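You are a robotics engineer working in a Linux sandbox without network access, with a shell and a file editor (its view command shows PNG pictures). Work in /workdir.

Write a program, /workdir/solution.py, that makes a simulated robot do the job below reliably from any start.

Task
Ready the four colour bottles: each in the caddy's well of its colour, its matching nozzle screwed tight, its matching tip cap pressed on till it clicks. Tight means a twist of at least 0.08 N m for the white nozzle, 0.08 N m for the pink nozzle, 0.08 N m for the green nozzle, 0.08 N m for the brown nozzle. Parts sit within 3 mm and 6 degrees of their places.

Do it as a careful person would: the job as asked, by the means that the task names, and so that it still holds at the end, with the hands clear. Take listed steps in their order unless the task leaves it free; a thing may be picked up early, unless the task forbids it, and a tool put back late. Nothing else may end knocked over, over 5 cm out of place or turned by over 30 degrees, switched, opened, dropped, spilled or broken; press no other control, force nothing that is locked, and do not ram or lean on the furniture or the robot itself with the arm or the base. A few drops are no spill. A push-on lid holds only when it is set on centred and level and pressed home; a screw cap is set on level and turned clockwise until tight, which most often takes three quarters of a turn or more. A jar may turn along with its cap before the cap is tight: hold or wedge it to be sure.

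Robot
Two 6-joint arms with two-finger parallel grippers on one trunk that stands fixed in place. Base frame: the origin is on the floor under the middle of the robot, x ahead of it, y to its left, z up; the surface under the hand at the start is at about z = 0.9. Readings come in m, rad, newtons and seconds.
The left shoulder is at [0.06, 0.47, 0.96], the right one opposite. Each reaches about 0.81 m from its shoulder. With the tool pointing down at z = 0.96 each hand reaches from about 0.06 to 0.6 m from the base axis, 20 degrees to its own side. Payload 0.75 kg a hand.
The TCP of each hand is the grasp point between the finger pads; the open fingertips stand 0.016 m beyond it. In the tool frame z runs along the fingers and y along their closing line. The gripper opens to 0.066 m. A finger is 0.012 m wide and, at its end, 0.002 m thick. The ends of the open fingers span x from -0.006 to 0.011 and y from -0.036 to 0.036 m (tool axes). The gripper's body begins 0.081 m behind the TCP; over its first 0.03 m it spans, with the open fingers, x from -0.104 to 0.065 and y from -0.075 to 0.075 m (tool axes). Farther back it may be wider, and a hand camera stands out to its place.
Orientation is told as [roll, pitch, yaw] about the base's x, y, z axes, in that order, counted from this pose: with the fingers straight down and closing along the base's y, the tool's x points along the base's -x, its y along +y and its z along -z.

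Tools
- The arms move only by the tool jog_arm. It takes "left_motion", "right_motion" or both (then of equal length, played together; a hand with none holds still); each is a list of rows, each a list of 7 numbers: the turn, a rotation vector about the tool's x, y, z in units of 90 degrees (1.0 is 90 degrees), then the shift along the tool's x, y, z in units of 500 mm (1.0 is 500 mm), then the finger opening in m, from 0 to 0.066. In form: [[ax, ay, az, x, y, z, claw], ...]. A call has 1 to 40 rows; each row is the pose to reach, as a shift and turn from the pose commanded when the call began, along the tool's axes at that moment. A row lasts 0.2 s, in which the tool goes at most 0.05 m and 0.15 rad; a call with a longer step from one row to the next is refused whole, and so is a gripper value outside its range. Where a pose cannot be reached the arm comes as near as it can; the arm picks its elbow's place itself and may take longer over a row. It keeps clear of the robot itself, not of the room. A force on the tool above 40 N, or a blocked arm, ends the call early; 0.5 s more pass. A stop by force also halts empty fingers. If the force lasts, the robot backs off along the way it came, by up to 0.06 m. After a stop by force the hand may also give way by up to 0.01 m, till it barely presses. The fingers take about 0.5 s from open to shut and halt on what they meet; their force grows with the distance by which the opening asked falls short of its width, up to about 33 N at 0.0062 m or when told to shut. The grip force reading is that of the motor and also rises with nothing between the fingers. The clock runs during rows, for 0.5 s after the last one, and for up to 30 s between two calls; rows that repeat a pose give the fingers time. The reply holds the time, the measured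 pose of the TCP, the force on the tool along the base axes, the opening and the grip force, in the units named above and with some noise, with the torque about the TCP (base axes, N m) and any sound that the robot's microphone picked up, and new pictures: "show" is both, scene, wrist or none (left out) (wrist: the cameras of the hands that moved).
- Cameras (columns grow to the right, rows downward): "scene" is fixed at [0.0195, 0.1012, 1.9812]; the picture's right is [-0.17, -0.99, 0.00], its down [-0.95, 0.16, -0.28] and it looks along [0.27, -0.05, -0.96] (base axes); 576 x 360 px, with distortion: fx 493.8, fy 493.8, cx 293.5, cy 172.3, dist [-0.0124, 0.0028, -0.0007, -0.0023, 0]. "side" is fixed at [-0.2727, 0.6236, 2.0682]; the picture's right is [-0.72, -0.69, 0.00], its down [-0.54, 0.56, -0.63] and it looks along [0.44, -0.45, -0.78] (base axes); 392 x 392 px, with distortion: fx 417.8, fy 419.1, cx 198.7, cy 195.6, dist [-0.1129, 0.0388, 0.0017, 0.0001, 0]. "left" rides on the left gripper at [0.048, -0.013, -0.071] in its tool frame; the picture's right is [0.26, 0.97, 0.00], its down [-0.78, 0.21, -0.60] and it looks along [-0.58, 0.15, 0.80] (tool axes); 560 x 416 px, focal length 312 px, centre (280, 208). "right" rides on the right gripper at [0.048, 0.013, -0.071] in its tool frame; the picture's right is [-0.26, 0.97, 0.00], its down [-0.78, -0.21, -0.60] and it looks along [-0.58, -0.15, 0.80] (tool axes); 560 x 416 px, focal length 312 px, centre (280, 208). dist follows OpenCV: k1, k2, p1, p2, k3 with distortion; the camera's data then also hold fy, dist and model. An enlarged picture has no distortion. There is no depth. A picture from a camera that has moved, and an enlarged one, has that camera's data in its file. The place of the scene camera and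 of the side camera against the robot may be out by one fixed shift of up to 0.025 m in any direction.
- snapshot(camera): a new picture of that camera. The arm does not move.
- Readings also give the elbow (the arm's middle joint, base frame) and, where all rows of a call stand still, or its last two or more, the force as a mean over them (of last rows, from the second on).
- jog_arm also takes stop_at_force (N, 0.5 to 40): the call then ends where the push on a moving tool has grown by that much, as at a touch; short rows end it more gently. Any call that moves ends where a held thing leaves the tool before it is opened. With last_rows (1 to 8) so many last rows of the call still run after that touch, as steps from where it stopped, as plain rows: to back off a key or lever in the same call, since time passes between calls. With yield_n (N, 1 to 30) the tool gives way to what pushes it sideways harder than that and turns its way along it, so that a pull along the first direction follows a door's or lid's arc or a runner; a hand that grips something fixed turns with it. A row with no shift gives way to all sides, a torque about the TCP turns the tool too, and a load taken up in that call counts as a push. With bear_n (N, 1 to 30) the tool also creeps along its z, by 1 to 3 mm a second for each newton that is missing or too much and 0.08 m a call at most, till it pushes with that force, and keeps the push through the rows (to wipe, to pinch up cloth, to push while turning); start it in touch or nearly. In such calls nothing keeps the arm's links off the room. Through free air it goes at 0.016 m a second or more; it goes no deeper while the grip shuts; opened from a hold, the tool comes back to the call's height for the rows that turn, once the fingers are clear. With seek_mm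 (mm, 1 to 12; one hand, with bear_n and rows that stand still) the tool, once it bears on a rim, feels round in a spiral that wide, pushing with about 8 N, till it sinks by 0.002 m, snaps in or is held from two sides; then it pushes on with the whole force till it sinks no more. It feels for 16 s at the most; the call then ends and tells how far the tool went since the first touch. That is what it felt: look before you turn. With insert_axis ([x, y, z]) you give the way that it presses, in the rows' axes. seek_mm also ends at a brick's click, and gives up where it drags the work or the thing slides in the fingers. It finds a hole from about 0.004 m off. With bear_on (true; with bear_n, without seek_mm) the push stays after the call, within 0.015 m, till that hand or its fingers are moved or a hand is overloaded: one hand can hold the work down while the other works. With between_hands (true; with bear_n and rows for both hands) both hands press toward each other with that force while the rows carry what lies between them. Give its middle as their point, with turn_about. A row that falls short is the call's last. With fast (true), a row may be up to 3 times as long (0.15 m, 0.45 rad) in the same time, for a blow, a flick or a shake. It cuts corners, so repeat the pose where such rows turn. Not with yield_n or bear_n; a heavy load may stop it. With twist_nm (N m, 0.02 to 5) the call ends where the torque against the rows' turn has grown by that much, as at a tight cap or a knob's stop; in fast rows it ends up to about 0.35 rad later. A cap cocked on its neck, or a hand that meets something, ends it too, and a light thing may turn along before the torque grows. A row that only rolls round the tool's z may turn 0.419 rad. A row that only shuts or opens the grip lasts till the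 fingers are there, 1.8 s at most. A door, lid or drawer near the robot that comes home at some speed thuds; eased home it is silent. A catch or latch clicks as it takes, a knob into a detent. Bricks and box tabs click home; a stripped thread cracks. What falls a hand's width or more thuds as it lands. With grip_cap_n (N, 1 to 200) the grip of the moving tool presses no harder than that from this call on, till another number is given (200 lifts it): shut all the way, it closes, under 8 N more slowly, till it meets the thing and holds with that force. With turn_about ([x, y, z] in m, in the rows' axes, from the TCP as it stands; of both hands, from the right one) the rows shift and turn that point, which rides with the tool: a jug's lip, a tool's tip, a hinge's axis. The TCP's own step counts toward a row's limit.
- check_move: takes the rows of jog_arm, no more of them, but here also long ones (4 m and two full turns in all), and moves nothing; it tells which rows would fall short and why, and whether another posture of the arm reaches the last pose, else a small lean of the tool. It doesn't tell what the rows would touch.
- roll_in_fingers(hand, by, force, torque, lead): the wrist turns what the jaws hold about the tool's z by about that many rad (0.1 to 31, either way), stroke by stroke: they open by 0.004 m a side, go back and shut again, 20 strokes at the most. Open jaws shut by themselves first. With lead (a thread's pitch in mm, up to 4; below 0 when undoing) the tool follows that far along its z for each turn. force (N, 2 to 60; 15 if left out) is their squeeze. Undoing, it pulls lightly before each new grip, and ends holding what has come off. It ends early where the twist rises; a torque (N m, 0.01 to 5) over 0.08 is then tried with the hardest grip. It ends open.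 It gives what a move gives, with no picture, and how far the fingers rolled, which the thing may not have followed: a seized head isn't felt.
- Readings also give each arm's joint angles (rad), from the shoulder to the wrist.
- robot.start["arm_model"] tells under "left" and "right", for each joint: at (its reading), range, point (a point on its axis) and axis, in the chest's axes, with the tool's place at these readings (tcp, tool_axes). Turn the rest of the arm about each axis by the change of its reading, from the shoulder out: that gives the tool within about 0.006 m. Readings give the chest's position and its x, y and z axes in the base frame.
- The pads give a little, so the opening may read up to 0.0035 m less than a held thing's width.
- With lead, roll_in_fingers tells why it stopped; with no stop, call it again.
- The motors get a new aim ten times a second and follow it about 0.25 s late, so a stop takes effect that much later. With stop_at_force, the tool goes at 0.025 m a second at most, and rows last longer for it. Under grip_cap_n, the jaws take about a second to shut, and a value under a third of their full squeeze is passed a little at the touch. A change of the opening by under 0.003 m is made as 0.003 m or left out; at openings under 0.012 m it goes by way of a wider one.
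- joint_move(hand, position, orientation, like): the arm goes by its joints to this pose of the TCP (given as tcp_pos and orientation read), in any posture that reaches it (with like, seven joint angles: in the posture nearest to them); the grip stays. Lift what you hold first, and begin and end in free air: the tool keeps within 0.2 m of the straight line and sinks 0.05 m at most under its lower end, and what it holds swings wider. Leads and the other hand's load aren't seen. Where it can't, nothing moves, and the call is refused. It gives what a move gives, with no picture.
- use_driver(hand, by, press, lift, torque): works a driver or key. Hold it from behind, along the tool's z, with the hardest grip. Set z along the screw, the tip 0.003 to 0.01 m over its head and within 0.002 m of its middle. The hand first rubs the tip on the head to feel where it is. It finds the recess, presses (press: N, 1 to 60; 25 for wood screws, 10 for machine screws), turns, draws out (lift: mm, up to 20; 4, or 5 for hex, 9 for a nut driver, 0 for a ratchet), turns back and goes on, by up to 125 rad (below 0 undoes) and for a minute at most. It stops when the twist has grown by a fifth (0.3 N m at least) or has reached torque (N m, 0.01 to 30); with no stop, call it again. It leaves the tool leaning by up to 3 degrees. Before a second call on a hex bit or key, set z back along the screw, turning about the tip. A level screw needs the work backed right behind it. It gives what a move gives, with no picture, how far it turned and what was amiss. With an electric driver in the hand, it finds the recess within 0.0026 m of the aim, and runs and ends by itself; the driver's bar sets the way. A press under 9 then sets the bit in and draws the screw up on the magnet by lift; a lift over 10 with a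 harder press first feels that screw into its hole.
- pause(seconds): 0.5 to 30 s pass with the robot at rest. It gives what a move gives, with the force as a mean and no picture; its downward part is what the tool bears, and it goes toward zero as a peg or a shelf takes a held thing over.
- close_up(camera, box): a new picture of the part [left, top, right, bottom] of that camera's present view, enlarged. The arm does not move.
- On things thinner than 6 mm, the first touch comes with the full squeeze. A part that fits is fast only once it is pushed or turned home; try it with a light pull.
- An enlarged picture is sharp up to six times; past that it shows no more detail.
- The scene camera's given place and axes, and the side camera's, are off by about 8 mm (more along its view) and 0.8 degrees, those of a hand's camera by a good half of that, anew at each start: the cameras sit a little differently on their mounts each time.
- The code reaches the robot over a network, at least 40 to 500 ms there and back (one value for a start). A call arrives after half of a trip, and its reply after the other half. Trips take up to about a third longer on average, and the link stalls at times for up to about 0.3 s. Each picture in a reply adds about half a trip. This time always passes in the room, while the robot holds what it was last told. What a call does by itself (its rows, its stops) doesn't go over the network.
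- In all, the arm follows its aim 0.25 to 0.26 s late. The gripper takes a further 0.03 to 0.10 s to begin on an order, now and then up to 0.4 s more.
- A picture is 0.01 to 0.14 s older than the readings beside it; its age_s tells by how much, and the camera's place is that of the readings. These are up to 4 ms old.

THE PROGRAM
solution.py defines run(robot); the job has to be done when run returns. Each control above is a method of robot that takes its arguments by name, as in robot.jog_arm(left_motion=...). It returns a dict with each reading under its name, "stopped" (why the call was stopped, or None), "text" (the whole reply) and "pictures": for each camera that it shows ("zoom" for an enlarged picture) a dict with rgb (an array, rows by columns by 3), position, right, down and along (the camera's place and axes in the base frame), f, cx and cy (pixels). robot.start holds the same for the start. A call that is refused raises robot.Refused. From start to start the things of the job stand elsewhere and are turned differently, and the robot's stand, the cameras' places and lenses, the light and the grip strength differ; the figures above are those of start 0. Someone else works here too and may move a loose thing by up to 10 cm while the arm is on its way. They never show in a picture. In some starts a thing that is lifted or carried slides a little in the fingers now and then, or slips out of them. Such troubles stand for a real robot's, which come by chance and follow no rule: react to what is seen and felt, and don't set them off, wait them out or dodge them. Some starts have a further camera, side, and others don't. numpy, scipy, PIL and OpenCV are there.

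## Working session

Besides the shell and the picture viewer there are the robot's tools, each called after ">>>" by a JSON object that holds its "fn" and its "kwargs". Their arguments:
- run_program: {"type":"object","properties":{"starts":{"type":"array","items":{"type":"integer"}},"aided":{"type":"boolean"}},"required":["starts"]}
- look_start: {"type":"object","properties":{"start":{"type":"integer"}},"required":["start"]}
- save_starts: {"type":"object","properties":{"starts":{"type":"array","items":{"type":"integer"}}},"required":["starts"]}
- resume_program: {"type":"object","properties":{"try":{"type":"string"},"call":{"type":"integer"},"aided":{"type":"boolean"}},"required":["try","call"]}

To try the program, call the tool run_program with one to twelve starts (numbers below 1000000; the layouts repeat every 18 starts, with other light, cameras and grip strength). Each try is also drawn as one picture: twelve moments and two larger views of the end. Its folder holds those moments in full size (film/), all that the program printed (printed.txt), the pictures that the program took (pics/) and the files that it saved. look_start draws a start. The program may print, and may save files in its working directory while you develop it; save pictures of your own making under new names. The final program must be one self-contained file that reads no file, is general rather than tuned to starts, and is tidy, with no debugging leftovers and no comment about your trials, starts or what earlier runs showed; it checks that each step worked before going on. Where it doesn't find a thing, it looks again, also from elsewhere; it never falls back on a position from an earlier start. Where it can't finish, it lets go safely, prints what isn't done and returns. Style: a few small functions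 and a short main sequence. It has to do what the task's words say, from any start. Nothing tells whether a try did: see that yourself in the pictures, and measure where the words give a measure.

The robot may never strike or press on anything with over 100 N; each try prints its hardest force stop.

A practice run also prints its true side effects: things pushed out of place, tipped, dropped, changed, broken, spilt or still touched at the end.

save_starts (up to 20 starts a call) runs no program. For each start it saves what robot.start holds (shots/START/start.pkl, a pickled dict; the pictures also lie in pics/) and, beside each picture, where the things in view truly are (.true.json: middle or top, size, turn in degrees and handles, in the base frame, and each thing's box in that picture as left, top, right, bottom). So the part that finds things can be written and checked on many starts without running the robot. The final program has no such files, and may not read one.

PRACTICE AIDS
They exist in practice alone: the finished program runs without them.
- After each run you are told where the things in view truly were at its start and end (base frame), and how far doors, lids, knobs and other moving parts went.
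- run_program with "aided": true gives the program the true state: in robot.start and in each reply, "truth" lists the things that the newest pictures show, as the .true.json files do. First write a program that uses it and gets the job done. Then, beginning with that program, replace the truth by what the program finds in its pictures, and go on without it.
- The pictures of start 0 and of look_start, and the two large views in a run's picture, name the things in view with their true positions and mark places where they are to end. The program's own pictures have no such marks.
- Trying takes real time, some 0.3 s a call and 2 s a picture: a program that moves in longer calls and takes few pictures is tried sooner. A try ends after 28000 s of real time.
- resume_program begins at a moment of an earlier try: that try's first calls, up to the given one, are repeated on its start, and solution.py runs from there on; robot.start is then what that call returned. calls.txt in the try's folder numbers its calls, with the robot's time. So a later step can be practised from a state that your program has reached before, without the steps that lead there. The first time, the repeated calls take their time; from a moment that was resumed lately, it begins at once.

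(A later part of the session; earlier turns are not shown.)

```bash
cd /workdir && ls && wc -l src/*.py && cat build.sh && cat src/a_geometry.py src/b_views.py
```

```text
__pycache__
build.sh
dev
layouts.pkl
lg.sh
mont.py
off.py
old
pics
plot.py
poses.pkl
reach.py
runs
shots
solution.py
src
start0
tools_truth.py
v
  153 src/a_geometry.py
  223 src/b_views.py
  161 src/b_views2.py
  153 src/c_arm.py
   72 src/e_maps.py
  251 src/f_scene.py
  204 src/g_calib.py
  288 src/h_job.py
   11 src/z_main.py
 1516 total
#!/bin/bash
# build.sh experiment.py... : library + development helpers + the experiment;  build.sh : the final program
cd /workdir
if [ $# = 0 ]; then cat src/*.py > solution.py; else cat src/*.py dev/head.py "$@" > solution.py; fi
python3 -m py_compile solution.py; python3 -m pyflakes solution.py 2>/dev/null | grep -i "undefined" ; true
"""Ready four colour bottles: bottles into the caddy, nozzles screwed tight, tip caps clicked on.

Each hand is first calibrated on its own fingers and on the caddy. Things are found by fitting
their shapes to the pictures of the hand cameras, and are looked at again before and after each step.
Lengths are in m, angles in rad, poses are 4 x 4 matrices in the base frame.
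"""
import copy
import itertools

import cv2
import numpy as np
from numpy.linalg import inv, norm
from scipy.optimize import least_squares
from scipy.spatial.transform import Rotation

X, Y, UP = np.eye(3)
DEG = np.pi / 180
COLOURS = ("white", "pink", "green", "brown")
TABLE = 0.9


class Trouble(Exception):
    """A step did not work out."""


class Stopped(Trouble):
    """The robot ended a move early."""


# ---------------------------------------------------------------- geometry

def unit(v):
    return np.asarray(v, float) / norm(v, axis=-1, keepdims=True)


def turn(vector):
    return cv2.Rodrigues(np.asarray(vector, float))[0]


def rotvec(R):
    return Rotation.from_matrix(R).as_rotvec()


def pose(R=np.eye(3), p=(0, 0, 0)):
    T = np.eye(4)
    T[:3, :3], T[:3, 3] = R, p
    return T


def apply(T, points):
    return np.asarray(points) @ T[:3, :3].T + T[:3, 3]


def shifted(T, by):
    return pose(T[:3, :3], T[:3, 3] + by)


def nudged(T, step):
    """T turned by step[:3] about its own origin and shifted by step[3:]."""
    return pose(turn(step[:3]) @ T[:3, :3], T[:3, 3] + step[3:])


def between(A, B):
    """The step that nudges A into B."""
    return np.r_[rotvec(B[:3, :3] @ A[:3, :3].T), B[:3, 3] - A[:3, 3]]


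def line(A, B, step, arc):
    """Poses from A (left out) to B, no farther apart than this step and arc."""
    way = between(A, B)
    count = int(max(norm(way[:3]) / arc, norm(way[3:]) / step)) + 1
    return [nudged(A, way * k / count) for k in range(1, count + 1)]


def angle(a, b):
    return np.arccos(np.clip(unit(a) @ unit(b), -1, 1))


def heading(azimuth):
    return np.array([np.cos(azimuth), np.sin(azimuth), 0])


def azimuth_of(v):
    return np.arctan2(v[1], v[0])


def frame(axis, p=(0, 0, 0)):
    """A pose whose z is the given axis."""
    z = unit(axis)
    x = unit(np.cross(Y if abs(z[1]) < 0.9 else X, z))
    return pose(np.stack([x, np.cross(z, x), z], 1), p)


def leaning(azimuth, tilt, roll=0.0):
    """Axes of a tool whose fingers lean from straight down toward the azimuth."""
    return turn(UP * azimuth) @ turn(Y * (np.pi - tilt)) @ turn(UP * roll)


# ---------------------------------------------------------------- kinematics

UPPER_ARM, FOREARM, HAND = np.array([0.0596, 0, 0.3]), 0.3, 0.1997
LOWEST = np.array([-1.9, -1.815, 0.5, -3.054, 0.15, -3.054])
HIGHEST = np.array([1.9, 1.221, 3.106, 3.054, 2.199, 3.054])
STIFFNESS = np.array([43, 250, 235, 67, 80, 16])


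def forward(shoulder, q, links=False):
    """The tool's pose at these joint angles; with links, also the elbow and the wrist."""
    upper = turn(UP * q[0]) @ turn(Y * q[1])
    fore = upper @ turn(Y * q[2])
    R = fore @ turn(UP * q[3]) @ turn(Y * q[4]) @ turn(UP * q[5])
    elbow = shoulder + upper @ UPPER_ARM
    wrist = elbow + fore[:, 2] * FOREARM
    T = pose(R, wrist + R[:, 2] * HAND)
    return (T, elbow, wrist) if links else T


def inverse(shoulder, T):
    """Joint angles for a pose, with the wrist bent forward; the arm is stretched out if the pose is too far."""
    wrist = T[:3, 3] - T[:3, 2] * HAND - shoulder
    upper, crank = norm(UPPER_ARM), np.arctan2(UPPER_ARM[0], UPPER_ARM[2])
    bend = (wrist @ wrist - upper ** 2 - FOREARM ** 2) / (2 * upper * FOREARM)
    bend, swing = np.arccos(np.clip(bend, -1, 1)), np.arctan2(wrist[1], wrist[0])
    lift = (np.arctan2(norm(wrist[:2]), wrist[2]) - crank
            - np.arctan2(FOREARM * np.sin(bend), upper + FOREARM * np.cos(bend)))
    M = (turn(UP * swing) @ turn(Y * (lift + bend + crank))).T @ T[:3, :3]
    return np.array([swing, lift, bend + crank, np.arctan2(M[1, 2], M[0, 2]),
                     np.arccos(np.clip(M[2, 2], -1, 1)), np.arctan2(M[2, 1], -M[2, 0])])


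def leeway(q):
    """How far the joints stay from their limits and from a straight elbow or wrist."""
    return min((q - LOWEST).min(), (HIGHEST - q).min())


def sag(shoulder, q):
    """How far the soft joints hang below their command under the arm's own weight."""
    T, elbow, wrist = forward(shoulder, q, links=True)
    ahead = heading(q[0])
    hand = (T[:3, :3] @ [-0.01, 0, 0.08]) * 0.7
    at_elbow = (wrist - elbow) * 1.075 + hand
    at_shoulder = (elbow - shoulder) * 2.0 + at_elbow
    torque = 9.81 * np.cross(hand, -UP)
    roll = unit(wrist - elbow)
    pitch = turn(roll * q[3]) @ np.cross(UP, ahead)
    return np.array([0, 0.030 * at_shoulder @ ahead, 0.034 * at_elbow @ ahead,
                     0.015 * torque @ roll, 0.012 * torque @ pitch, 0])


def windup(shoulder, q, force):
    """How far the commands must lead the soft joints for the tool to push with this force."""
    slopes = [forward(shoulder, q + step)[:3, 3] - forward(shoulder, q)[:3, 3] for step in np.eye(6) * 1e-4]
    return np.dot(slopes, force) * 1e4 / STIFFNESS


# ---------------------------------------------------------------- pictures and edge fitting

def camera_pose(picture):
    axes = np.stack([picture["right"], picture["down"], picture["along"]], 1)
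    return pose(Rotation.from_matrix(axes).as_matrix(), picture["position"])


class View:
    """A picture, the pose of its camera, and the pixels that no finger hides."""

    def __init__(self, picture, T, gains=1.0):
        self.image = cv2.GaussianBlur(np.asarray(picture["rgb"] * gains, np.float32), (0, 0), 0.7)
        self.f, self.centre, self.T = picture["f"], np.array([picture["cx"], picture["cy"]]), T
        self.free = np.ones(self.image.shape[:2], np.float32)
        self.free[:2] = self.free[-2:] = self.free[:, :2] = self.free[:, -2:] = 0

    def project(self, points, T=None):
        T = self.T if T is None else T
        local = (np.asarray(points) - T[:3, 3]) @ T[:3, :3]
        return self.centre + self.f * local[..., :2] / np.maximum(local[..., 2:], 0.005)

    def hit(self, pixel, height):
        """Where the ray through a pixel meets the level plane at this height."""
        ray = self.T[:3, :3] @ np.r_[(np.asarray(pixel) - self.centre) / self.f, 1]
        return self.T[:3, 3] + ray * (height - self.T[2, 3]) / min(ray[2], -1e-6)

    def hide(self, points):
        """Mark what lies behind the hull of these points as hidden."""
        hull = cv2.convexHull(np.clip(self.project(points), -2e4, 2e4).astype(np.int32))
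        cv2.fillConvexPoly(self.free, hull, 0)
        cv2.polylines(self.free, [hull], True, 0, int(3 + self.f / 200))

    def sees(self, pixels):
        return sample(self.free, pixels) > 0.99

    def normals(self, points, tangents, T=None):
        pixels = self.project(points, T)
        along = unit(self.project(points + 1e-5 * tangents, T) - pixels + 1e-12)
        return pixels, along[:, ::-1] * [-1, 1]

    def edges(self, pixels, normals, reach):
        """The likeliest colour edge across each outline point: its pixel and its strength."""
        steps = np.arange(-reach - 1, reach + 1.01, 0.5)
        profile = sample(self.image, pixels[:, None] + steps[:, None] * normals[:, None])
        slope, steps = norm(profile[:, 2:] - profile[:, :-2], axis=-1), steps[1:-1]
        before, here, after = slope[:, :-2], slope[:, 1:-1], slope[:, 2:]
        score = np.sqrt(here) * (here >= before) * (here >= after) * np.exp(-0.5 * (steps[1:-1] / reach) ** 2)
        best = np.arange(len(pixels)), score.argmax(1)
        a, b, c = before[best], here[best], after[best]
        offset = steps[1:-1][best[1]] + 0.5 * np.clip(0.5 * (a - c) / np.minimum(a - 2 * b + c, -1e-6), -1, 1)
        found = pixels + offset[:, None] * normals
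        return found, b * (score[best] > 0) * self.sees(found)


def sample(image, pixels):
    """The image's values at pixel positions; zero outside it."""
    flat = np.asarray(pixels, np.float32).reshape(-1, 2) - 0.5
    grid = np.resize(flat, (-(-len(flat) // 512), 512, 2))
    values = cv2.remap(image, grid, None, cv2.INTER_LINEAR).reshape(-1, *image.shape[2:])
    return values[:len(flat)].reshape(*np.shape(pixels)[:-1], *image.shape[2:])


def tones(rgb):
    """Brightness, red against green, and green against blue; the light only shifts these."""
    logs = np.log(np.asarray(rgb, np.float32) + 8)
    return logs @ np.array([[0.17, 2, 0], [0.17, -2, 1.5], [0.17, 0, -1.5]], np.float32)


def grey_gains(views):
    """Factors for red, green and blue that make the table in these views grey."""
    pixels = np.vstack([view.image[::4, ::4].reshape(-1, 3) for view in views])
    light, a, b = tones(pixels).T
    table = pixels[(light > np.median(light)) & (np.hypot(a, b) < 0.35) & (pixels.max(1) < 245)]
    return np.median(table.mean(1, keepdims=True) / table, 0) if len(table) else np.ones(3)


def solve(residuals, size, scale):
    return least_squares(residuals, np.zeros(size), loss="cauchy", f_scale=scale, x_scale=0.01, max_nfev=8).x


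class Trace:
    """Outline points of a shape, and the edges found for them in one view."""

    def __init__(self, view, points, pixels, normals, reach, weakest=4):
        found, strength = view.edges(pixels, normals, reach)
        keep = strength > weakest
        self.view, self.shown = view, int(view.sees(pixels).sum())
        self.points, self.found, self.normals = points[keep], found[keep], normals[keep]

    def misses(self, T, camera=None):
        """Distances in pixels between those edges and the shape at pose T."""
        return ((self.view.project(apply(T, self.points), camera) - self.found) * self.normals).sum(1)


def trace_edges(view, T, points, tangents, reach, camera=None, weakest=4):
    return Trace(view, points, *view.normals(apply(T, points), tangents @ T[:3, :3].T, camera), reach, weakest)


# ---------------------------------------------------------------- the fingers

FINGER_END = np.array([0.0029, 0, 0.0163])


def finger_edges(opening):
    """Points and directions, in the tool frame, of the straight edges at the ends of both fingers."""
    lines = (([0.0049, 0.0023, 0], [0.2103, 0.4236, -1], np.linspace(0.001, 0.022, 12)),
             ([-0.0049, 0, 0], [-0.3494, 0.097, -1], np.linspace(0.001, 0.04, 16)),
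             ([-0.0049, 0, 0], [1, 0, 0], np.linspace(0.0015, 0.0085, 8)))
    points = np.vstack([FINGER_END + Y * opening / 2 + a + np.outer(t, d) for a, d, t in lines])
    tangents = np.vstack([np.tile(d, (len(t), 1)) for a, d, t in lines])
    return np.vstack([points, points * [1, -1, 1]]), np.vstack([tangents, tangents * [1, -1, 1]])


BLADE = np.array([(-4.9, 0, 0), (4.9, 0, 0), (-4.9, 2.3, 0), (4.9, 2.3, 0),
                  (-31, 7.3, -75), (-31, 11.5, -75), (16, 4.8, -53), (16, 24.7, -53)]) / 1000
KNUCKLE = np.array([(18 + 6.7 * np.cos(a), y, -64.7 + 6.7 * np.sin(a)) for a in np.arange(7) * 30 * DEG
                    for y in (7.7, 25.7)] + [(x, y, -96) for x in (-20, 25) for y in (9, 25.7)]) / 1000


def finger(block, opening, side):
    return (FINGER_END + Y * opening / 2 + block) * [1, side, 1]


def hide_fingers(view, tool, opening):
    for side, block in itertools.product((1, -1), (BLADE, KNUCKLE)):
        view.hide(apply(tool, finger(block, opening, side)))


def fit_mount(mount, shots):
    """The camera's true pose in the tool frame from (view, opening) pairs, and the share of edges that fit."""
    view, opening = shots[0]
    points, tangents = finger_edges(opening)
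    across = 5 * view.normals(points, tangents, mount)[1]
    shifts = np.array(list(itertools.product(np.arange(-0.018, 0.0181, 0.0015), repeat=3)))
    pixels, grey = view.project(points - shifts[:, None], mount), view.image.max(2)
    sides = sample(grey, pixels + across), sample(grey, pixels - across)
    contrast = np.clip(abs(sides[0] - sides[1]), 0, 60) * (np.minimum(*sides) < 80)
    step = np.r_[0, 0, 0, shifts[(contrast.sum(1) - 5e5 * (shifts ** 2).sum(1)).argmax()]]
    for reach in (8, 5, 3, 2):
        traces = [trace_edges(v, np.eye(4), *finger_edges(w), reach, nudged(mount, step), 15) for v, w in shots]

        def misses(x):
            return np.concatenate([t.misses(np.eye(4), nudged(mount, step + x)) for t in traces])

        step = step + solve(lambda x: np.r_[misses(x), 30 * (step + x)], 6, reach / 4)
    return nudged(mount, step), (abs(misses(np.zeros(6))) < 0.7).sum() / len(points) / len(shots)


# ---------------------------------------------------------------- the caddy

CADDY_SIZE, WELL_RADIUS = np.array([0.288, 0.09, 0.042]), 0.0232
WELLS = {colour: np.array([(k - 1.5) * 0.068, 0.0072, 0]) for k, colour in enumerate(COLOURS)}
LABEL_SIZE, LABEL_SHIFT = (0.048, 0.017), -0.0395 * Y
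LABEL_RGB = dict(white=(215, 208, 205), pink=(200, 95, 130), green=(100, 150, 80), brown=(88, 65, 56))


def rectangle(centre, width, depth, step):
    points, tangents = [], []
    for along, out, length, gap in ((X, Y, width, depth), (Y, X, depth, width)):
        count = round(length / step)
        for t, side in itertools.product((np.arange(count) + 0.5) / count - 0.5, (0.5, -0.5)):
            points.append(centre + along * t * length + out * side * gap)
            tangents.append(along)
    return np.array(points), np.array(tangents)


def caddy_edges():
    """Points and directions of the edges on the caddy's top, whose middle is the origin."""
    ring = np.array([heading(a) for a in np.arange(24) * 15 * DEG])
    lines = [rectangle(np.zeros(3), *CADDY_SIZE[:2], 0.0075)]
    for well in WELLS.values():
        lines += [(well + WELL_RADIUS * ring - 0.002 * UP, np.cross(UP, ring)),
                  rectangle(well + LABEL_SHIFT, *LABEL_SIZE, 0.004)]
    return [np.vstack(part) for part in zip(*lines)]


def caddy_spots():
    """Points on the caddy's top and the tones expected there."""
    spots = [((x, y, 0), (178, 138, 90)) for x in np.linspace(-0.136, 0.136, 5) for y in (-0.03, 0.005, 0.036)]
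    for colour, well in WELLS.items():
        spots += [(well + 0.012 * heading(a * DEG), (72, 52, 34)) for a in (30, 150, 270)]
        spots += [(well + LABEL_SHIFT + x * X, LABEL_RGB[colour]) for x in (-0.012, 0.012)]
    return np.array([s[0] for s in spots]), tones([s[1] for s in spots])


CADDY_EDGES, CADDY_SPOTS = caddy_edges(), caddy_spots()


def caddy_pose(x, y, yaw):
    return pose(turn(UP * yaw), (x, y, TABLE + CADDY_SIZE[2]))


def search_caddy(view, middle, span, yaws):
    """The caddy's pose within span of middle at which the colours match best."""
    spots, expected = CADDY_SPOTS
    steps = np.arange(-span, span + 1e-6, 0.006)
    places = np.array([(middle[0] + x, middle[1] + y, 0) for x in steps for y in steps])
    image, best = tones(view.image), (None, -1.0)
    for yaw in yaws:
        pixels = view.project(places[:, None] + apply(caddy_pose(0, 0, yaw), spots))
        seen = view.sees(pixels)[..., None]
        count = seen.sum(1, keepdims=True) + 1e-6
        a, b = ((t - (t * seen).sum(1, keepdims=True) / count) * seen for t in (sample(image, pixels), expected))
        match = (a * b).sum((1, 2)) / np.sqrt((a * a).sum((1, 2)) * (b * b).sum((1, 2)) + 1e-6)
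        match *= np.minimum(count.ravel() / (0.7 * len(spots)), 1)
        if match.max() > best[1]:
            best = caddy_pose(*places[match.argmax(), :2], yaw), match.max()
    return best[0]


def trace_caddy(view, caddy):
    """Let the caddy's edges settle on a view from a rough pose; returns the edges that fit, or None, and its pose."""
    settled = caddy
    for reach in (10, 7, 5, 3, 2, 1.5):
        trace = trace_edges(view, settled, *CADDY_EDGES, reach)
        if len(trace.points) < 60:
            return None, caddy
        settled = nudged(settled, solve(lambda x: trace.misses(nudged(settled, x)), 6, reach / 4))
    good = abs(trace.misses(settled)) < 0.6
    trace.points, trace.found, trace.normals = trace.points[good], trace.found[good], trace.normals[good]
    return trace if good.sum() > max(120, 0.62 * trace.shown) else None, caddy
```

```bash
cd /workdir && cat src/b_views2.py src/c_arm.py
```

```text
# ---------------------------------------------------------------- bottles, nozzles and caps

class Shape:
    """A solid of revolution about z, made of convex pieces given as (height, radius) in mm.

    It can rest at the given tilts (degrees). A grip is (height, width, depth in the fingers, opening) in mm.
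    Set loosely in its place it overlaps its seat by sunk, and made fast it goes deeper by draw (mm).
    """

    def __init__(self, name, pieces, tilts=(0,), grips=(), sunk=0, draw=0):
        ring = np.array([heading(a) for a in np.arange(40) * 9 * DEG])
        self.pieces = [np.vstack([ring * r + UP * z for z, r in piece]) / 1000 for piece in pieces]
        self.name, self.tilts, self.points = name, np.array(tilts) * DEG, np.vstack(self.pieces)
        self.radius, _, self.length = self.points.max(0)
        self.grips, self.sunk, self.draw = np.array(grips) / 1000, sunk / 1000, draw / 1000
        self.drums = np.array([(p[:, 2].min(), p[:, 2].max(), p[:, 0].max()) for p in self.pieces])

    def resting(self, spot, tilt, azimuth):
        """Its pose when it rests with its middle over the spot."""
        T = pose(turn(UP * azimuth) @ turn(Y * tilt))
        return shifted(T, spot - np.r_[self.middle(T)[:2], self.foot(T)])

    def foot(self, T):
        return apply(T, self.points)[:, 2].min()

    def distance(self, T, points):
        """How far the points lie outside it."""
        local = (points - T[:3, 3]) @ T[:3, :3]
        out, z = norm(local[:, :2], axis=1), local[:, 2]
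        return np.min([np.maximum(out - r, np.maximum(low - z, z - high)) for low, high, r in self.drums], 0)

    def middle(self, T):
        return apply(T, UP * self.length / 2)

    def outline(self, view, T, count=160):
        """Points of the silhouette, their pixels and their outward normals."""
        flats = [view.project(apply(T, piece)).astype(np.float32) for piece in self.pieces]
        hulls = [cv2.convexHull(flat, returnPoints=False).ravel() for flat in flats]
        step = max(2.0, sum(cv2.arcLength(f[h], True) for f, h in zip(flats, hulls)) / count)
        found = []
        for k, (piece, flat, a) in enumerate(zip(self.pieces, flats, hulls)):
            b = np.roll(a, -1)
            marks = np.r_[0, np.cumsum(norm(flat[b] - flat[a], axis=1))]
            at = np.arange(step / 2, marks[-1], step)
            edge = np.searchsorted(marks, at) - 1
            share = ((at - marks[edge]) / np.diff(marks)[edge])[:, None]
            points = piece[a[edge]] * (1 - share) + piece[b[edge]] * share
            pixels, clear = view.project(apply(T, points)), np.ones(len(at), bool)
            for other in (f[h] for j, (f, h) in enumerate(zip(flats, hulls)) if j != k):
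                clear &= np.array([cv2.pointPolygonTest(other, p, True) < -1 for p in pixels.tolist()], bool)
            found.append((points[clear], pixels[clear], unit(flat[b] - flat[a])[edge][clear, ::-1] * [1, -1]))
        return [np.vstack(part) for part in zip(*found)]

    def hide(self, view, T):
        for piece in self.pieces:
            view.hide(apply(T, piece))


BOTTLE = Shape("bottle", [[(0, 19.4), (3, 22.5), (92.8, 22.5), (94.8, 21.5), (103.9, 10.1)],
                          [(103.9, 10.9), (117, 10.9), (119, 10.2)]],
               (0, 90), [(113, 21.8, 6.5, 34), (72, 45, 10, 60)], 30)
NOZZLE = Shape("nozzle", [[(0, 14.85), (0.3, 15), (15, 15), (15.7, 14.3)], [(15.7, 7.2), (33.7, 5.15)],
                          [(33.7, 2.96), (42.7, 2.96), (44.8, 1.83)]],
               (0, 90, 114), [(9, 30, 6, 42), (9, 30, 5, 36)], 8.3, 4.5)
CAP = Shape("tip cap", [[(0, 6.5), (16.3, 6.5), (17.3, 5.97), (19, 3)]],
            (0, 90), [(9.5, 13, 4.5, 22), (9.5, 13, 3, 18)], 9.8, 1)

RESTING = (0.012, 0.012, 0.4, 0.01, 0.01, 0.003)
SEATED = (0.012, 0.012, 0.4, 0.003, 0.003, 0.0002)
ASKEW = (0.2, 0.2, 0.4, 0.01, 0.01, 0.005)
GRIPPED = (0.01, 0.1, 0.01, 0.002, 0.0003, 0.002)


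def fit_shape(shape, view, T, slack=RESTING, axes=np.eye(3), reaches=(0.004, 0.003, 0.002, 0.001, 0.0006, 0.0004)):
    """Let a shape's outline settle on a view; returns its pose and the share of the outline that fits.

    Slack tells how far it may turn about and shift along the given axes.
    """
    middle, step = pose(p=shape.middle(T)), np.zeros(6)
    pixel = norm(shape.middle(T) - view.T[:3, 3]) / view.f

    def moved(x):
        return middle @ pose(turn(axes @ x[:3]), axes @ x[3:]) @ inv(middle) @ T

    for reach in reaches:
        trace = Trace(view, *shape.outline(view, moved(step)), max(1.5, reach / pixel), 2)
        for _ in range(3):
            misses = np.array([trace.misses(moved(x)) * pixel for x in step + np.eye(7, 6, -1) * 1e-5])
            slopes = (misses[1:] - misses[0]) / 1e-5
            weighted = slopes / (reach ** 2 / 4 + 4 * misses[0] ** 2)
            step -= np.linalg.solve(weighted @ slopes.T + np.diag(np.power(slack, -2.0)),
                                    weighted @ misses[0] + step / np.square(slack))
    good = abs(trace.misses(moved(step))) < max(0.7, 0.00025 / pixel)
    return moved(step), good.sum() / max(trace.shown, 30)


HUES = dict(pink=-18, brown=21, green=128, board=214)


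def likeness(rgb, colour):
    """How much (0 to 1) pixels look like the colour."""
    light, a, b = np.moveaxis(tones(rgb), -1, 0)
    if colour == "white":
        return np.exp(-(a * a + b * b) / 0.03) * np.clip((light - 2.1) / 0.2, 0, 1)
    off = np.angle((a + 1j * b) * np.exp(-1j * HUES[colour] * DEG))
    return np.exp(-(off / 0.35) ** 2) * np.clip(np.hypot(a, b) / 0.15 - 0.8, 0, 1)


def colour_of(shape, view, T):
    """The colour that the shape's lower half shows toward the camera, or None."""
    side = unit(apply(inv(T), view.T[:3, 3]) * [1, 1, 0] + 1e-9) * shape.radius * 0.8
    points = [turn(UP * a) @ side + UP * h * shape.drums[0, 1]
              for a in np.linspace(-0.9, 0.9, 9) for h in np.linspace(0.12, 0.6, 9)]
    pixels = view.project(apply(T, points))
    shown = sample(view.image, pixels)[view.sees(pixels)]
    shares = {c: likeness(shown, c).sum() / max(len(shown), 10) * (0.5 if c == "white" else 1) for c in COLOURS}
    return max(shares, key=shares.get) if max(shares.values()) > 0.2 else None


def lattice(span, step, across=X, along=Y):
    steps = np.arange(-(span // step), span // step + 1) * step
    return np.array([across * a + along * b for a in steps for b in steps])


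def rough_poses(shape, view, poses, shifts):
    """The poses, each at its best few shifts, ranked by the contrast across their outlines."""
    ranked = []
    for T in poses:
        points, pixels, normals = shape.outline(view, T, 50)
        slides = view.project(shape.middle(T) + shifts) - view.project(shape.middle(T))
        across = normals * shape.radius / 8 * view.f / norm(shape.middle(T) - view.T[:3, 3])
        inner, outer = (pixels + slides[:, None] + side * across for side in (-1, 1))
        contrast = norm(sample(view.image, inner) - sample(view.image, outer), axis=-1)
        score = (np.sqrt(np.minimum(contrast / 50, 1)) * view.sees(inner) * view.sees(outer)).mean(1)
        for _ in range(1 + 3 // len(poses)):
            ranked.append((score.max(), shifted(T, shifts[score.argmax()])))
            score[norm(shifts - shifts[score.argmax()], axis=1) < shape.radius / 3] = 0
    return [T for score, T in sorted(ranked, key=lambda entry: -entry[0])]


def recognise(shape, view, poses, span, slack=RESTING, axes=np.eye(3), plane=(X, Y)):
    """Of these poses, shifted in a plane by up to span, the one that fits best, and the share that fits."""
    starts = []
    for T in rough_poses(shape, view, poses, lattice(span, shape.radius / 7, *plane)):
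        if len(starts) < 5 and all(len(poses) == 1 or angle(T[:3, 2], other[:3, 2]) > 0.3 for other in starts):
            starts.append(T)
    reaches = np.geomspace(shape.radius / 4, 0.0004, 6)
    return best_fit(fit_shape(shape, view, T, slack, axes, reaches) for T in starts)


def best_fit(fits):
    return max(fits, key=lambda fit: fit[1])


def recognise_resting(shape, view, spot, span):
    """The best fit of a shape that rests, in any of its ways, within span of a spot."""
    return best_fit(recognise(shape, view, [shape.resting(spot, tilt, azimuth * DEG)
                                            for azimuth in range(0, 360, 10 if tilt else 360)], span)
                    for tilt in shape.tilts)


# ---------------------------------------------------------------- an arm

OPEN = 0.066
FRICTION = np.array([0.003, 0.006, 0.006, 0.001, 0.001, 0.001])


class Arm:
    """One arm: its calibration, where its tool truly is, and its moves."""

    def __init__(self, robot, side):
        self.robot, self.side, self.sign = robot, side, 1 if side == "right" else -1
        self.shoulder = np.add(robot.start["chest position"], robot.start["arm_model"][side]["point"][1])
        self.signs = np.array([self.sign, 1, 1, self.sign, 1, self.sign])
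        look = unit([-0.5767, -0.1529 * self.sign, 0.8025])
        right = unit(np.cross([-0.7757, -0.2056 * self.sign, -0.5966], look))
        self.listed_mount = pose(np.stack([right, np.cross(look, right), look], 1),
                                 [0.04804, 0.01275 * self.sign, -0.0709])
        self.home = pose(leaning(0, 0), [0.27, -0.47 * self.sign, 1.17])
        self.mount, self.offsets, self.biases, self.gains = self.listed_mount, np.zeros(11), [], 1.0
        self.friction, self.opening, self.held, self.hold, self.heard = FRICTION, OPEN, None, None, ""
        self.read(robot.start)
        self.relax()

    def read(self, reply):
        self.reply, value = reply, lambda name: np.array(reply[f"{self.side}_{name}"])
        self.joints = value("joint angles")[[0, 1, 3, 4, 5, 6]] * self.signs
        self.width, self.force, self.torque = float(value("gripper_width")), value("wrist_force"), value("ft_torque")
        self.heard += "".join(reply["text"].split("heard")[1:])
        self.reading = pose(Rotation.from_euler("xyz", value("orientation")).as_matrix() @ np.diag([-1, 1, -1]),
                            value("tcp_pos"))
        if self.side in reply.get("pictures", {}):
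            self.biases.append(between(self.reading, self.tool_of(reply["pictures"][self.side])))
        if self.biases:
            self.reading = nudged(self.reading, np.mean(self.biases, 0))

    def relax(self):
        """Take the command to be where the arm now hangs, as it is after a stop."""
        self.aim = forward(self.shoulder, self.joints - sag(self.shoulder, self.joints))
        self.lead, self.trim = np.zeros(6), np.zeros(6)

    def tool_of(self, picture):
        return camera_pose(picture) @ inv(self.listed_mount)

    def base(self, offsets):
        return pose(turn(np.r_[offsets[6:8], 0]), self.shoulder + offsets[8:]) @ pose(p=-self.shoulder)

    def corrected(self, reading, joints, offsets):
        """The true pose for a reading, given the errors of the six joints and of the arm's base."""
        return (self.base(offsets) @ forward(self.shoulder, joints + offsets[:6])
                @ inv(forward(self.shoulder, joints)) @ reading)

    @property
    def tool(self):
        return self.corrected(self.reading, self.joints, self.offsets)

    @property
    def posture(self):
        return self.joints + self.offsets[:6]

    @property
    def gripping(self):
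        return self.opening == 0 and self.width > 0.003

    def reach(self, T):
        return inverse(self.shoulder, inv(self.base(self.offsets)) @ T)

    def tool_at(self, q):
        return self.base(self.offsets) @ forward(self.shoulder, q)

    def command(self, T, push=np.zeros(3)):
        """The joint angles to ask for so that the tool truly comes to T and pushes with a force."""
        q = self.reach(T)
        return q - self.offsets[:6] - sag(self.shoulder, q) + windup(self.shoulder, q, push) + self.trim

    def send(self, aims, **options):
        """Jog through commanded poses."""
        aims = [T for A, B in zip([self.aim] + aims, aims) for T in line(A, B, 0.045, 0.14)]
        for start in range(0, len(aims), 21):
            steps = [inv(self.aim) @ T for T in aims[start:start + 21]]
            rows = [[*rotvec(S[:3, :3]) / (90 * DEG), *S[:3, 3] / 0.5, self.opening] for S in steps]
            self.read(self.robot.jog_arm(**{self.side + "_motion": np.array(rows).tolist()}, **options))
            self.aim = self.aim @ steps[-1]
            if self.reply["stopped"]:
                self.relax()
                raise Stopped(f"the {self.side} arm was {self.reply['stopped']}")

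    def follow(self, path, push=np.zeros(3), **options):
        """Move through these true poses, leading each joint by its friction."""
        commands, aims = [self.command(self.tool)] + [self.command(T, push) for T in path], []
        for last, q in zip(commands, commands[1:]):
            self.lead = np.clip(self.lead + 4 * (q - last), -self.friction, self.friction)
            aims.append(forward(self.shoulder, q + self.lead))
        self.send(aims, **options)

    def glide(self, goal, step=0.02, **options):
        self.follow(line(self.tool, goal, step, 0.11), **options)

    def settle(self, goal, across=0.0007, height=0.0012, tries=7):
        """Work the joints past their friction till the tool rests at the goal, learning the lead that each way takes."""
        for _ in range(tries):
            miss = between(self.tool, goal)
            if norm(miss[3:5]) < across and abs(miss[5]) < height and norm(miss[:3]) < 0.015:
                return
            error, side = self.command(goal) - self.command(self.tool), self.lead / self.friction
            off = abs(error) > 0.001
            learnt = 0.4 * np.clip(error, -0.01, 0.01) * off * (abs(side) > 0.7)
            self.trim = self.trim + learnt
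            self.friction = np.clip(self.friction + np.sign(side) * learnt, 0.0005, 0.015)
            self.lead = np.where(off, np.sign(error), side) * self.friction
            self.send([forward(self.shoulder, self.command(goal) + self.lead)])

    def seek(self, radius):
        """Press down and feel round in a spiral till the held thing sinks in."""
        try:
            self.send([self.aim] * 2, bear_n=8, seek_mm=radius * 1000, insert_axis=(-self.tool[2, :3]).tolist())
        except Stopped:
            if not self.gripping:
                raise
        self.relax()

    def grip(self, opening, **options):
        self.opening = opening
        self.send([self.aim] * 2, **options)

    def view(self, picture):
        tool = self.corrected(self.tool_of(picture), self.joints, self.offsets)
        view = View(picture, tool @ self.mount, self.gains)
        hide_fingers(view, tool, self.width)
        view.arm, view.reading, view.joints = self, self.tool_of(picture), self.joints
        return view

    def look(self):
        return self.view(self.robot.snapshot(camera=self.side)["pictures"][self.side])

    def zoom(self, points):
        """An enlarged picture of where these points lie."""
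        lens = self.robot.start["pictures"][self.side]
        pixels, size = View(lens, self.tool @ self.mount).project(points), np.array(np.shape(lens["rgb"])[1::-1])
        low, high = np.clip(pixels.min(0), 0, size), np.clip(pixels.max(0), 0, size)
        half = size / 2 * np.clip(((high - low + 30) / size).max(), 1 / 5, 1)
        middle = np.clip((low + high) / 2, half, size - half)
        box = np.r_[middle - half, middle + half].round().astype(int).tolist()
        return self.view(self.robot.close_up(camera=self.side, box=box)["pictures"]["zoom"])

    def vantages(self, eye, target):
        """Tool poses, handiest first, that put the camera at eye with the target clear of the fingers."""
        ray = frame(self.mount[:3, :3] @ [0, -0.15, 1], self.mount[:3, 3])
        poses = [frame(np.subtract(target, eye), eye) @ pose(turn(UP * spin)) @ inv(ray)
                 for spin in np.arange(0, 360, 15) * DEG]
        return sorted((T for T in poses if leeway(self.reach(T)) > 0.15),
                      key=lambda T: norm(self.reach(T)[3:] - self.joints[3:]) + abs(self.reach(T)[3]))
```

```bash
cd /workdir && cat src/e_maps.py src/f_scene.py
```

```text
# ---------------------------------------------------------------- maps of the table

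CELL, BOARD = 0.002, 0.008
GRID = np.stack(np.meshgrid(np.arange(0.14, 0.8, CELL), np.arange(-0.8, 0.66, CELL), [0], indexing="ij"), -1)[:, :, 0]


def cells(points):
    """The indices of the map cells under these points."""
    index = np.round((np.asarray(points) - GRID[0, 0])[..., :2] / CELL).astype(int)
    return tuple(np.clip(index, 0, np.subtract(GRID.shape[:2], 1)).T)


def disc(radius):
    return cv2.getStructuringElement(cv2.MORPH_ELLIPSE, (2 * round(radius / CELL) + 1,) * 2)


def blurred(layer, radius):
    return cv2.GaussianBlur(layer, (0, 0), radius / CELL)


def overlay(views, measure, height, spread=0.0, quantile=0.5):
    """A measure of the pictures laid on the level plane at this height, as the views agree on it."""
    layers = []
    for view in views:
        pixels = view.project(GRID + UP * height)
        seen = sample(cv2.erode(view.free, np.ones((7, 7))), pixels) > 0.99
        layer = cv2.dilate(sample(measure(view.image).astype(np.float32), pixels) * seen, disc(spread))
        layers.append(np.where(seen, layer, np.nan))
    rank = np.round((np.isfinite(layers).sum(0) - 1) * quantile - 0.01).astype(int)
    return np.nan_to_num(np.take_along_axis(np.sort(layers, 0), rank[None], 0)[0])


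def edginess(image):
    return np.hypot(*np.gradient(cv2.GaussianBlur(tones(image)[..., 0], (0, 0), 1.5)))


def map_boards(views):
    """Where the blue boards lie."""
    blue = overlay(views, lambda image: likeness(image, "board"), TABLE + BOARD, quantile=0.7) > 0.4
    blue = cv2.morphologyEx(blue.astype(np.uint8), cv2.MORPH_OPEN, disc(0.006))
    boards = np.zeros_like(blue)
    for contour in cv2.findContours(blue, cv2.RETR_EXTERNAL, cv2.CHAIN_APPROX_SIMPLE)[0]:
        box = cv2.minAreaRect(contour)
        if 0.12 < min(box[1]) * CELL and max(box[1]) * CELL < 0.26:
            cv2.fillConvexPoly(boards, cv2.boxPoints(box).round().astype(np.int32), 1)
    return boards


def map_clutter(views, known):
    """Where other things stand: whatever shows edges in most views outside the known region, and all behind it."""
    busy = (overlay(views, edginess, TABLE, 0.012, 0.35) > 0.011) & ~known
    busy = cv2.morphologyEx(busy.astype(np.uint8), cv2.MORPH_OPEN, disc(0.012))
    return np.maximum.accumulate(cv2.erode(busy, disc(0.008)), 0)


def likely_spots(views, shape, colour, boards, region):
    """The places in a region that look most like a thing of this size and colour, best first."""
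    height, size = TABLE + min(shape.radius, 0.016), shape.radius
    layer = overlay(views, lambda image: likeness(image, colour), height)
    busy = np.minimum(overlay(views, edginess, height, size / 2) / 0.015, 1) * (1 - cv2.dilate(boards, disc(0.01)))
    if colour == "white":
        layer *= np.maximum(cv2.erode(boards, disc(0.004)), 0.5 * busy)
    layer, busy = blurred(layer, size * 0.6), blurred(busy, size * 0.6)
    ring = [(heading(a)[:2] * (size * 2 + 0.012) / CELL).round().astype(int) for a in np.arange(12) * 30 * DEG]
    score = layer - np.sort([np.roll(layer + 0.3 * busy, step, (0, 1)) for step in ring], 0)[7]
    score[~region] = -1
    while score.max() > 0.03:
        spot = GRID.reshape(-1, 3)[score.argmax()]
        score[norm(GRID - spot, axis=-1) < size * 2] = -1
        yield spot


# ---------------------------------------------------------------- what is where

def slab(front, back, counts):
    """Points that fill the solid between two rectangles, each (x0, x1, y0, y1, z) in mm."""
    layers = [np.add(front, np.subtract(back, front) * t ** 1.6) for t in np.linspace(0, 1, counts[2])]
    return np.array([(x, y, z) for x0, x1, y0, y1, z in layers
                     for x in np.linspace(x0, x1, counts[0]) for y in np.linspace(y0, y1, counts[1])]) / 1000


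FINGER = np.vstack([slab((-2, 7.8, 0, 2.3, 16.3), (-16, 19, 5, 25, -37), (3, 2, 8)),
                    slab((-24, 28, 6, 26, -48), (-30, 22, 7, 28, -68), (3, 2, 2))])
PALM = np.vstack([slab((-27, 24, -75, 75, -78), (-27, 24, -75, 75, -105), (4, 9, 2)),
                  slab((40, 65, -26, 26, -74), (40, 65, -26, 26, -97), (2, 4, 2)),
                  slab((-106, -70, -24, 24, -86), (-112, -40, -24, 24, -128), (4, 4, 3)),
                  slab((-30, 24, -24, 24, -125), (-35, 35, -35, 35, -230), (3, 3, 5))])
CADDY_BOX = np.array(list(itertools.product((-0.5, 0.5), (-0.5, 0.5), (-1, 0)))) * CADDY_SIZE


def bulk(arm, q, opening):
    """Points on the hand and forearm in this posture, and the room that each of them wants."""
    T, elbow, wrist = forward(arm.shoulder, q, links=True)
    hand = np.vstack([FINGER + Y * opening / 2, (FINGER + Y * opening / 2) * [1, -1, 1], PALM])
    points = np.vstack([apply(T, hand), np.linspace(wrist, elbow, 6)])
    return apply(arm.base(arm.offsets), points), np.r_[np.minimum((FINGER_END[2] - hand[:, 2]) / 12, 0.008), [0.05] * 6]


class Part:
    """A bottle, nozzle or tip cap; its pose is None while it is not known."""

    def __init__(self, shape, colour, seat):
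        self.shape, self.colour, self.seat = shape, colour, seat
        self.T, self.last_seen, self.seated, self.turned, self.done = None, None, False, 0, False

    def __str__(self):
        return f"{self.colour} {self.shape.name}"

    @property
    def middle(self):
        return self.shape.middle(self.T)

    def lose(self):
        self.T, self.last_seen, self.seated, self.done = None, self.middle, False, False


class Scene:
    """The arms, the caddy, the parts, and maps of everything else."""

    def __init__(self, robot):
        self.arms, self.refusal = [Arm(robot, "right"), Arm(robot, "left")], robot.Refused
        self.caddy, self.parts, self.bumps = None, {}, []
        self.boards = np.zeros(GRID.shape[:2], np.uint8)
        self.clutter = np.ones(GRID.shape[:2]), np.zeros(GRID.shape[:2])
        for colour in COLOURS:
            seat = None
            for shape in (BOTTLE, NOZZLE, CAP):
                seat = self.parts[shape, colour] = Part(shape, colour, seat)

    @property
    def front(self):
        """An x from which on there is table."""
        return GRID[self.boards > 0][:, 0].min() if self.boards.any() else self.caddy[0, 3] - 0.1

    def known(self, but=None):
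        return [part for part in self.parts.values() if part.T is not None and part is not but]

    def other(self, arm):
        return self.arms[self.arms[0] is arm]

    def by_distance(self, point):
        return sorted(self.arms, key=lambda arm: norm(arm.shoulder - point))

    def floor(self, points):
        return TABLE + BOARD * self.boards[cells(points)]

    def place_of(self, part):
        """The pose at which a part is to be set down."""
        if part.seat is None:
            return pose(p=apply(self.caddy, WELLS[part.colour] - UP * part.shape.sunk))
        top = apply(part.seat.T, UP * part.seat.shape.length)
        return pose(p=[*top[:2], self.final_height(part.seat) + part.seat.shape.length - part.shape.sunk])

    def final_height(self, part):
        return self.place_of(part)[2, 3] - part.shape.draw

    def gaps(self, points, wanted, but=None):
        """The least gaps, beyond what is wanted, from these points to the clutter, the table, the caddy and each part."""
        side, top = (layer[cells(points)] for layer in self.clutter)
        gaps = [(np.maximum(side, points[:, 2] - top) - wanted).min(),
                (points[:, 2] + 0.0005 - self.floor(points) - wanted).min() * 4, 1]
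        if self.caddy is not None:
            local = apply(inv(self.caddy), points) + UP * CADDY_SIZE[2] / 2
            gaps[2] = ((abs(local) - CADDY_SIZE / 2).max(1) - wanted).min()
        for part in self.known(but):
            near = norm(points - part.T[:3, 3], axis=1) < part.shape.length + wanted + 0.04
            gaps.append((part.shape.distance(part.T, points[near]) - wanted[near]).min() if near.any() else 1)
        return np.array(gaps)

    def crowding(self, gaps, but):
        """The cost of these gaps. Things whose bounds are only guessed or that would roll aside may be overlapped."""
        firm = np.array([False, True, True] + [part.seated or part.shape is BOTTLE for part in self.known(but)])
        if gaps[firm].min() < -0.003:
            return np.inf
        return 6 * np.exp(-max(gaps.min(), 0) / 0.003) + np.maximum(-gaps, 0) @ np.where(firm, 3000, 700)

    def mask(self, view, part):
        """Hide in a view what stands in front of a part."""
        eye = view.T[:3, 3]
        for other in self.known(part):
            if other is not part.seat and (other.seat is part and other.seated
                                           or norm(other.middle - eye) < norm(part.middle - eye)):
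                other.shape.hide(view, other.T)
        if part.shape is BOTTLE and part.seated:
            view.hide(apply(part.T, BOTTLE.pieces[0].clip(None, [1, 1, BOTTLE.sunk + 0.004])))
        return view


# ---------------------------------------------------------------- planning

BACK_OFF = 0.045


def backed(tool, by=BACK_OFF):
    return tool @ pose(p=-UP * by)


def spun(T, spin):
    return T @ pose(turn(UP * spin))


class Hold:
    """A way to hold a shape: the fingers close across its axis and lean away from it. H is its pose in the tool."""

    def __init__(self, grip, lean, roll, rank=0):
        height, self.width, depth, self.opening = grip
        self.H = inv(pose(leaning(0, lean, roll), UP * height) @ pose(p=UP * depth - FINGER_END))
        self.lean, self.cost = lean, 0.5 * lean + 2.5 * rank


def holds(shape):
    return [Hold(grip, lean * DEG, roll, rank) for rank, grip in enumerate(shape.grips)
            for lean in range(0, 121, 15) for roll in (0, np.pi)]


def effort(scene, arm, tools, opening, part):
    """What it costs to work at these tool poses: much near things and limits, endless where it cannot be done."""
    postures = [arm.reach(T) for T in tools]
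    slack = min(map(leeway, postures))
    if slack < 0.04:
        return np.inf
    gaps = np.min([scene.gaps(*bulk(arm, q, opening), part) for q in postures[:2]], 0)
    bumps = sum(norm(between(tools[0], bump) * [1, 1, 1, 7, 7, 7]) < 0.6 for bump in scene.bumps)
    return scene.crowding(gaps, part) + 2 * np.exp(-slack / 0.15) + 0.15 * abs(postures[0][3]) + 15 * bumps


def best_way(scene, arm, part, T, hold):
    """The cheapest tool pose at which the arm has the part, at pose T, in this hold; and its cost."""
    tools = [spun(T, spin) @ inv(hold.H) for spin in np.arange(0, 360, 15) * DEG]
    ways = [(effort(scene, arm, [G, backed(G), shifted(G, UP * (part.shape.sunk + 0.015))], hold.opening, part), G)
            for G in tools if G[2, 2] < 0.1]
    return min(ways, key=lambda way: way[0], default=(np.inf, None))


def costs(scene, part, T, choices):
    """The cost of each (arm, hold) that works for the part at pose T."""
    ways = {(arm, hold): best_way(scene, arm, part, T, hold)[0] + hold.cost for arm, hold in choices}
    return {choice: cost for choice, cost in ways.items() if cost < np.inf}


def best_move(start, end):
    return min(((start[choice] + end[choice], choice) for choice in start if choice in end),
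               key=lambda move: move[0], default=(np.inf, None))


def free_spots(scene, part):
    """Level places with much room around them, for both arms and near the part."""
    spots = GRID[::10, ::10].reshape(-1, 3) + UP * TABLE
    spots = spots[(spots[:, 0] > scene.front + 0.02) & (abs(spots[:, 1]) < 0.55) & (spots[:, 0] < 0.55)]
    ring = np.array([heading(a) for a in np.arange(8) * 45 * DEG]) * (part.shape.length / 4 + 0.015)
    spots = [p + UP * (scene.floor(p) - TABLE) for p in spots if np.ptp(scene.floor(p + ring)) == 0]
    rooms = [scene.gaps(p + UP * np.array([[0.02], [0.1]]), np.zeros(2), part).min() for p in spots]
    chosen = []
    for span in (lambda p: max(norm(p - arm.shoulder) for arm in scene.arms), lambda p: norm(p - part.middle) / 2):
        ranked = sorted((span(p) - 1.5 * min(room, 0.07), k) for k, (p, room) in enumerate(zip(spots, rooms))
                        if room > part.shape.radius + 0.02)
        count = len(chosen) + 3
        for _, k in ranked:
            if len(chosen) < count and all(norm(spots[k] - p) > 0.05 for p in chosen):
                chosen.append(spots[k])
    return chosen


def plan(scene, part):
    """The next move for a part: the arm, the hold, and a resting pose if it cannot go straight to its place."""
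    choices = list(itertools.product(scene.arms, holds(part.shape)))
    start, end = costs(scene, part, part.T, choices), costs(scene, part, scene.place_of(part), choices)
    cost, choice = best_move(start, end)
    best, spots = (cost, choice, None), free_spots(scene, part) if cost > 7 else []
    for tilt in part.shape.tilts[:1 if part.shape is BOTTLE else 2]:
        for spot, azimuth in itertools.product(spots, np.arange(0, 360, 45 if tilt else 360) * DEG):
            if best[0] > 12 or not tilt:
                rest = part.shape.resting(spot, tilt, azimuth)
                cost, choice = best_move(start, costs(scene, part, rest, start))
                if cost + 3 < best[0]:
                    cost += 2 + best_move(costs(scene, part, rest, end), end)[0]
                    best = min(best, (cost, choice, rest), key=lambda move: move[0])
    if best[1] is None:
        raise Trouble(f"there is no way to move the {part}")
    return *best[1], best[2]


def route(arm, start, end, height):
    """Postures from start to end, by the joints, with the shoulder raising the tool to this height on the way."""
    def raised(q):
        p = arm.tool_at(q)[:3, 3]
        return np.maximum(q - np.eye(6)[1] * max(height - p[2], 0) / max(norm((p - arm.shoulder)[:2]), 0.2), LOWEST)

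    corners, path = [start, raised(start), raised(end), end], []
    for a, b in zip(corners, corners[1:]):
        count = int(norm((b - a) * [0.55, 0.55, 0.45, 0.3, 0.33, 0.27]) / 0.032 + 0.99)
        path += [*np.linspace(a, b, count + 1)[1:], b] if count else []
    return path or [end]


def travel(scene, arm, goal, opening=None):
    """Take the hand, and what it holds, to a pose by the lowest route that stays clear of everything."""
    if norm(scene.other(arm).tool[:3, 3] - scene.other(arm).home[:3, 3]) > 0.05 and goal is not arm.home:
        travel(scene, scene.other(arm), scene.other(arm).home)
    start, end, routes = arm.posture, arm.reach(goal), []
    if leeway(end) < 0:
        raise Trouble(f"the {arm.side} arm cannot reach {goal[:3, 3].round(3)}")
    arm.opening = arm.opening if opening is None else opening

    def spare(q):
        points, wanted = bulk(arm, q, max(arm.width, arm.opening))
        if arm.held:
            load = apply(arm.tool_at(q) @ arm.hold.H, arm.held.shape.points[::4])
            points, wanted = np.vstack([points, load]), np.r_[wanted, np.zeros(len(load))]
        along = min(norm(arm.tool_at(q)[:3, 3] - T[:3, 3]) for T in (arm.tool, goal))
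        return scene.gaps(points, wanted + min(along / 4, 0.025), arm.held)

    enough = np.minimum(spare(start), spare(end)).clip(None, 0) - 0.002
    for height in (0, 0.98, 1.04, 1.1, 1.16, 1.22, 1.28, 1.34):
        path = route(arm, start, end, height)
        routes.append((min((spare(q) - enough).min() for q in path), path))
        if routes[-1][0] > 0:
            break
    arm.follow([arm.tool_at(q) for q in max(routes, key=lambda entry: entry[0])[1]])
    if norm(between(arm.tool, goal)[3:]) > 0.03:
        raise Trouble(f"the {arm.side} arm did not get to {goal[:3, 3].round(3)}")
```

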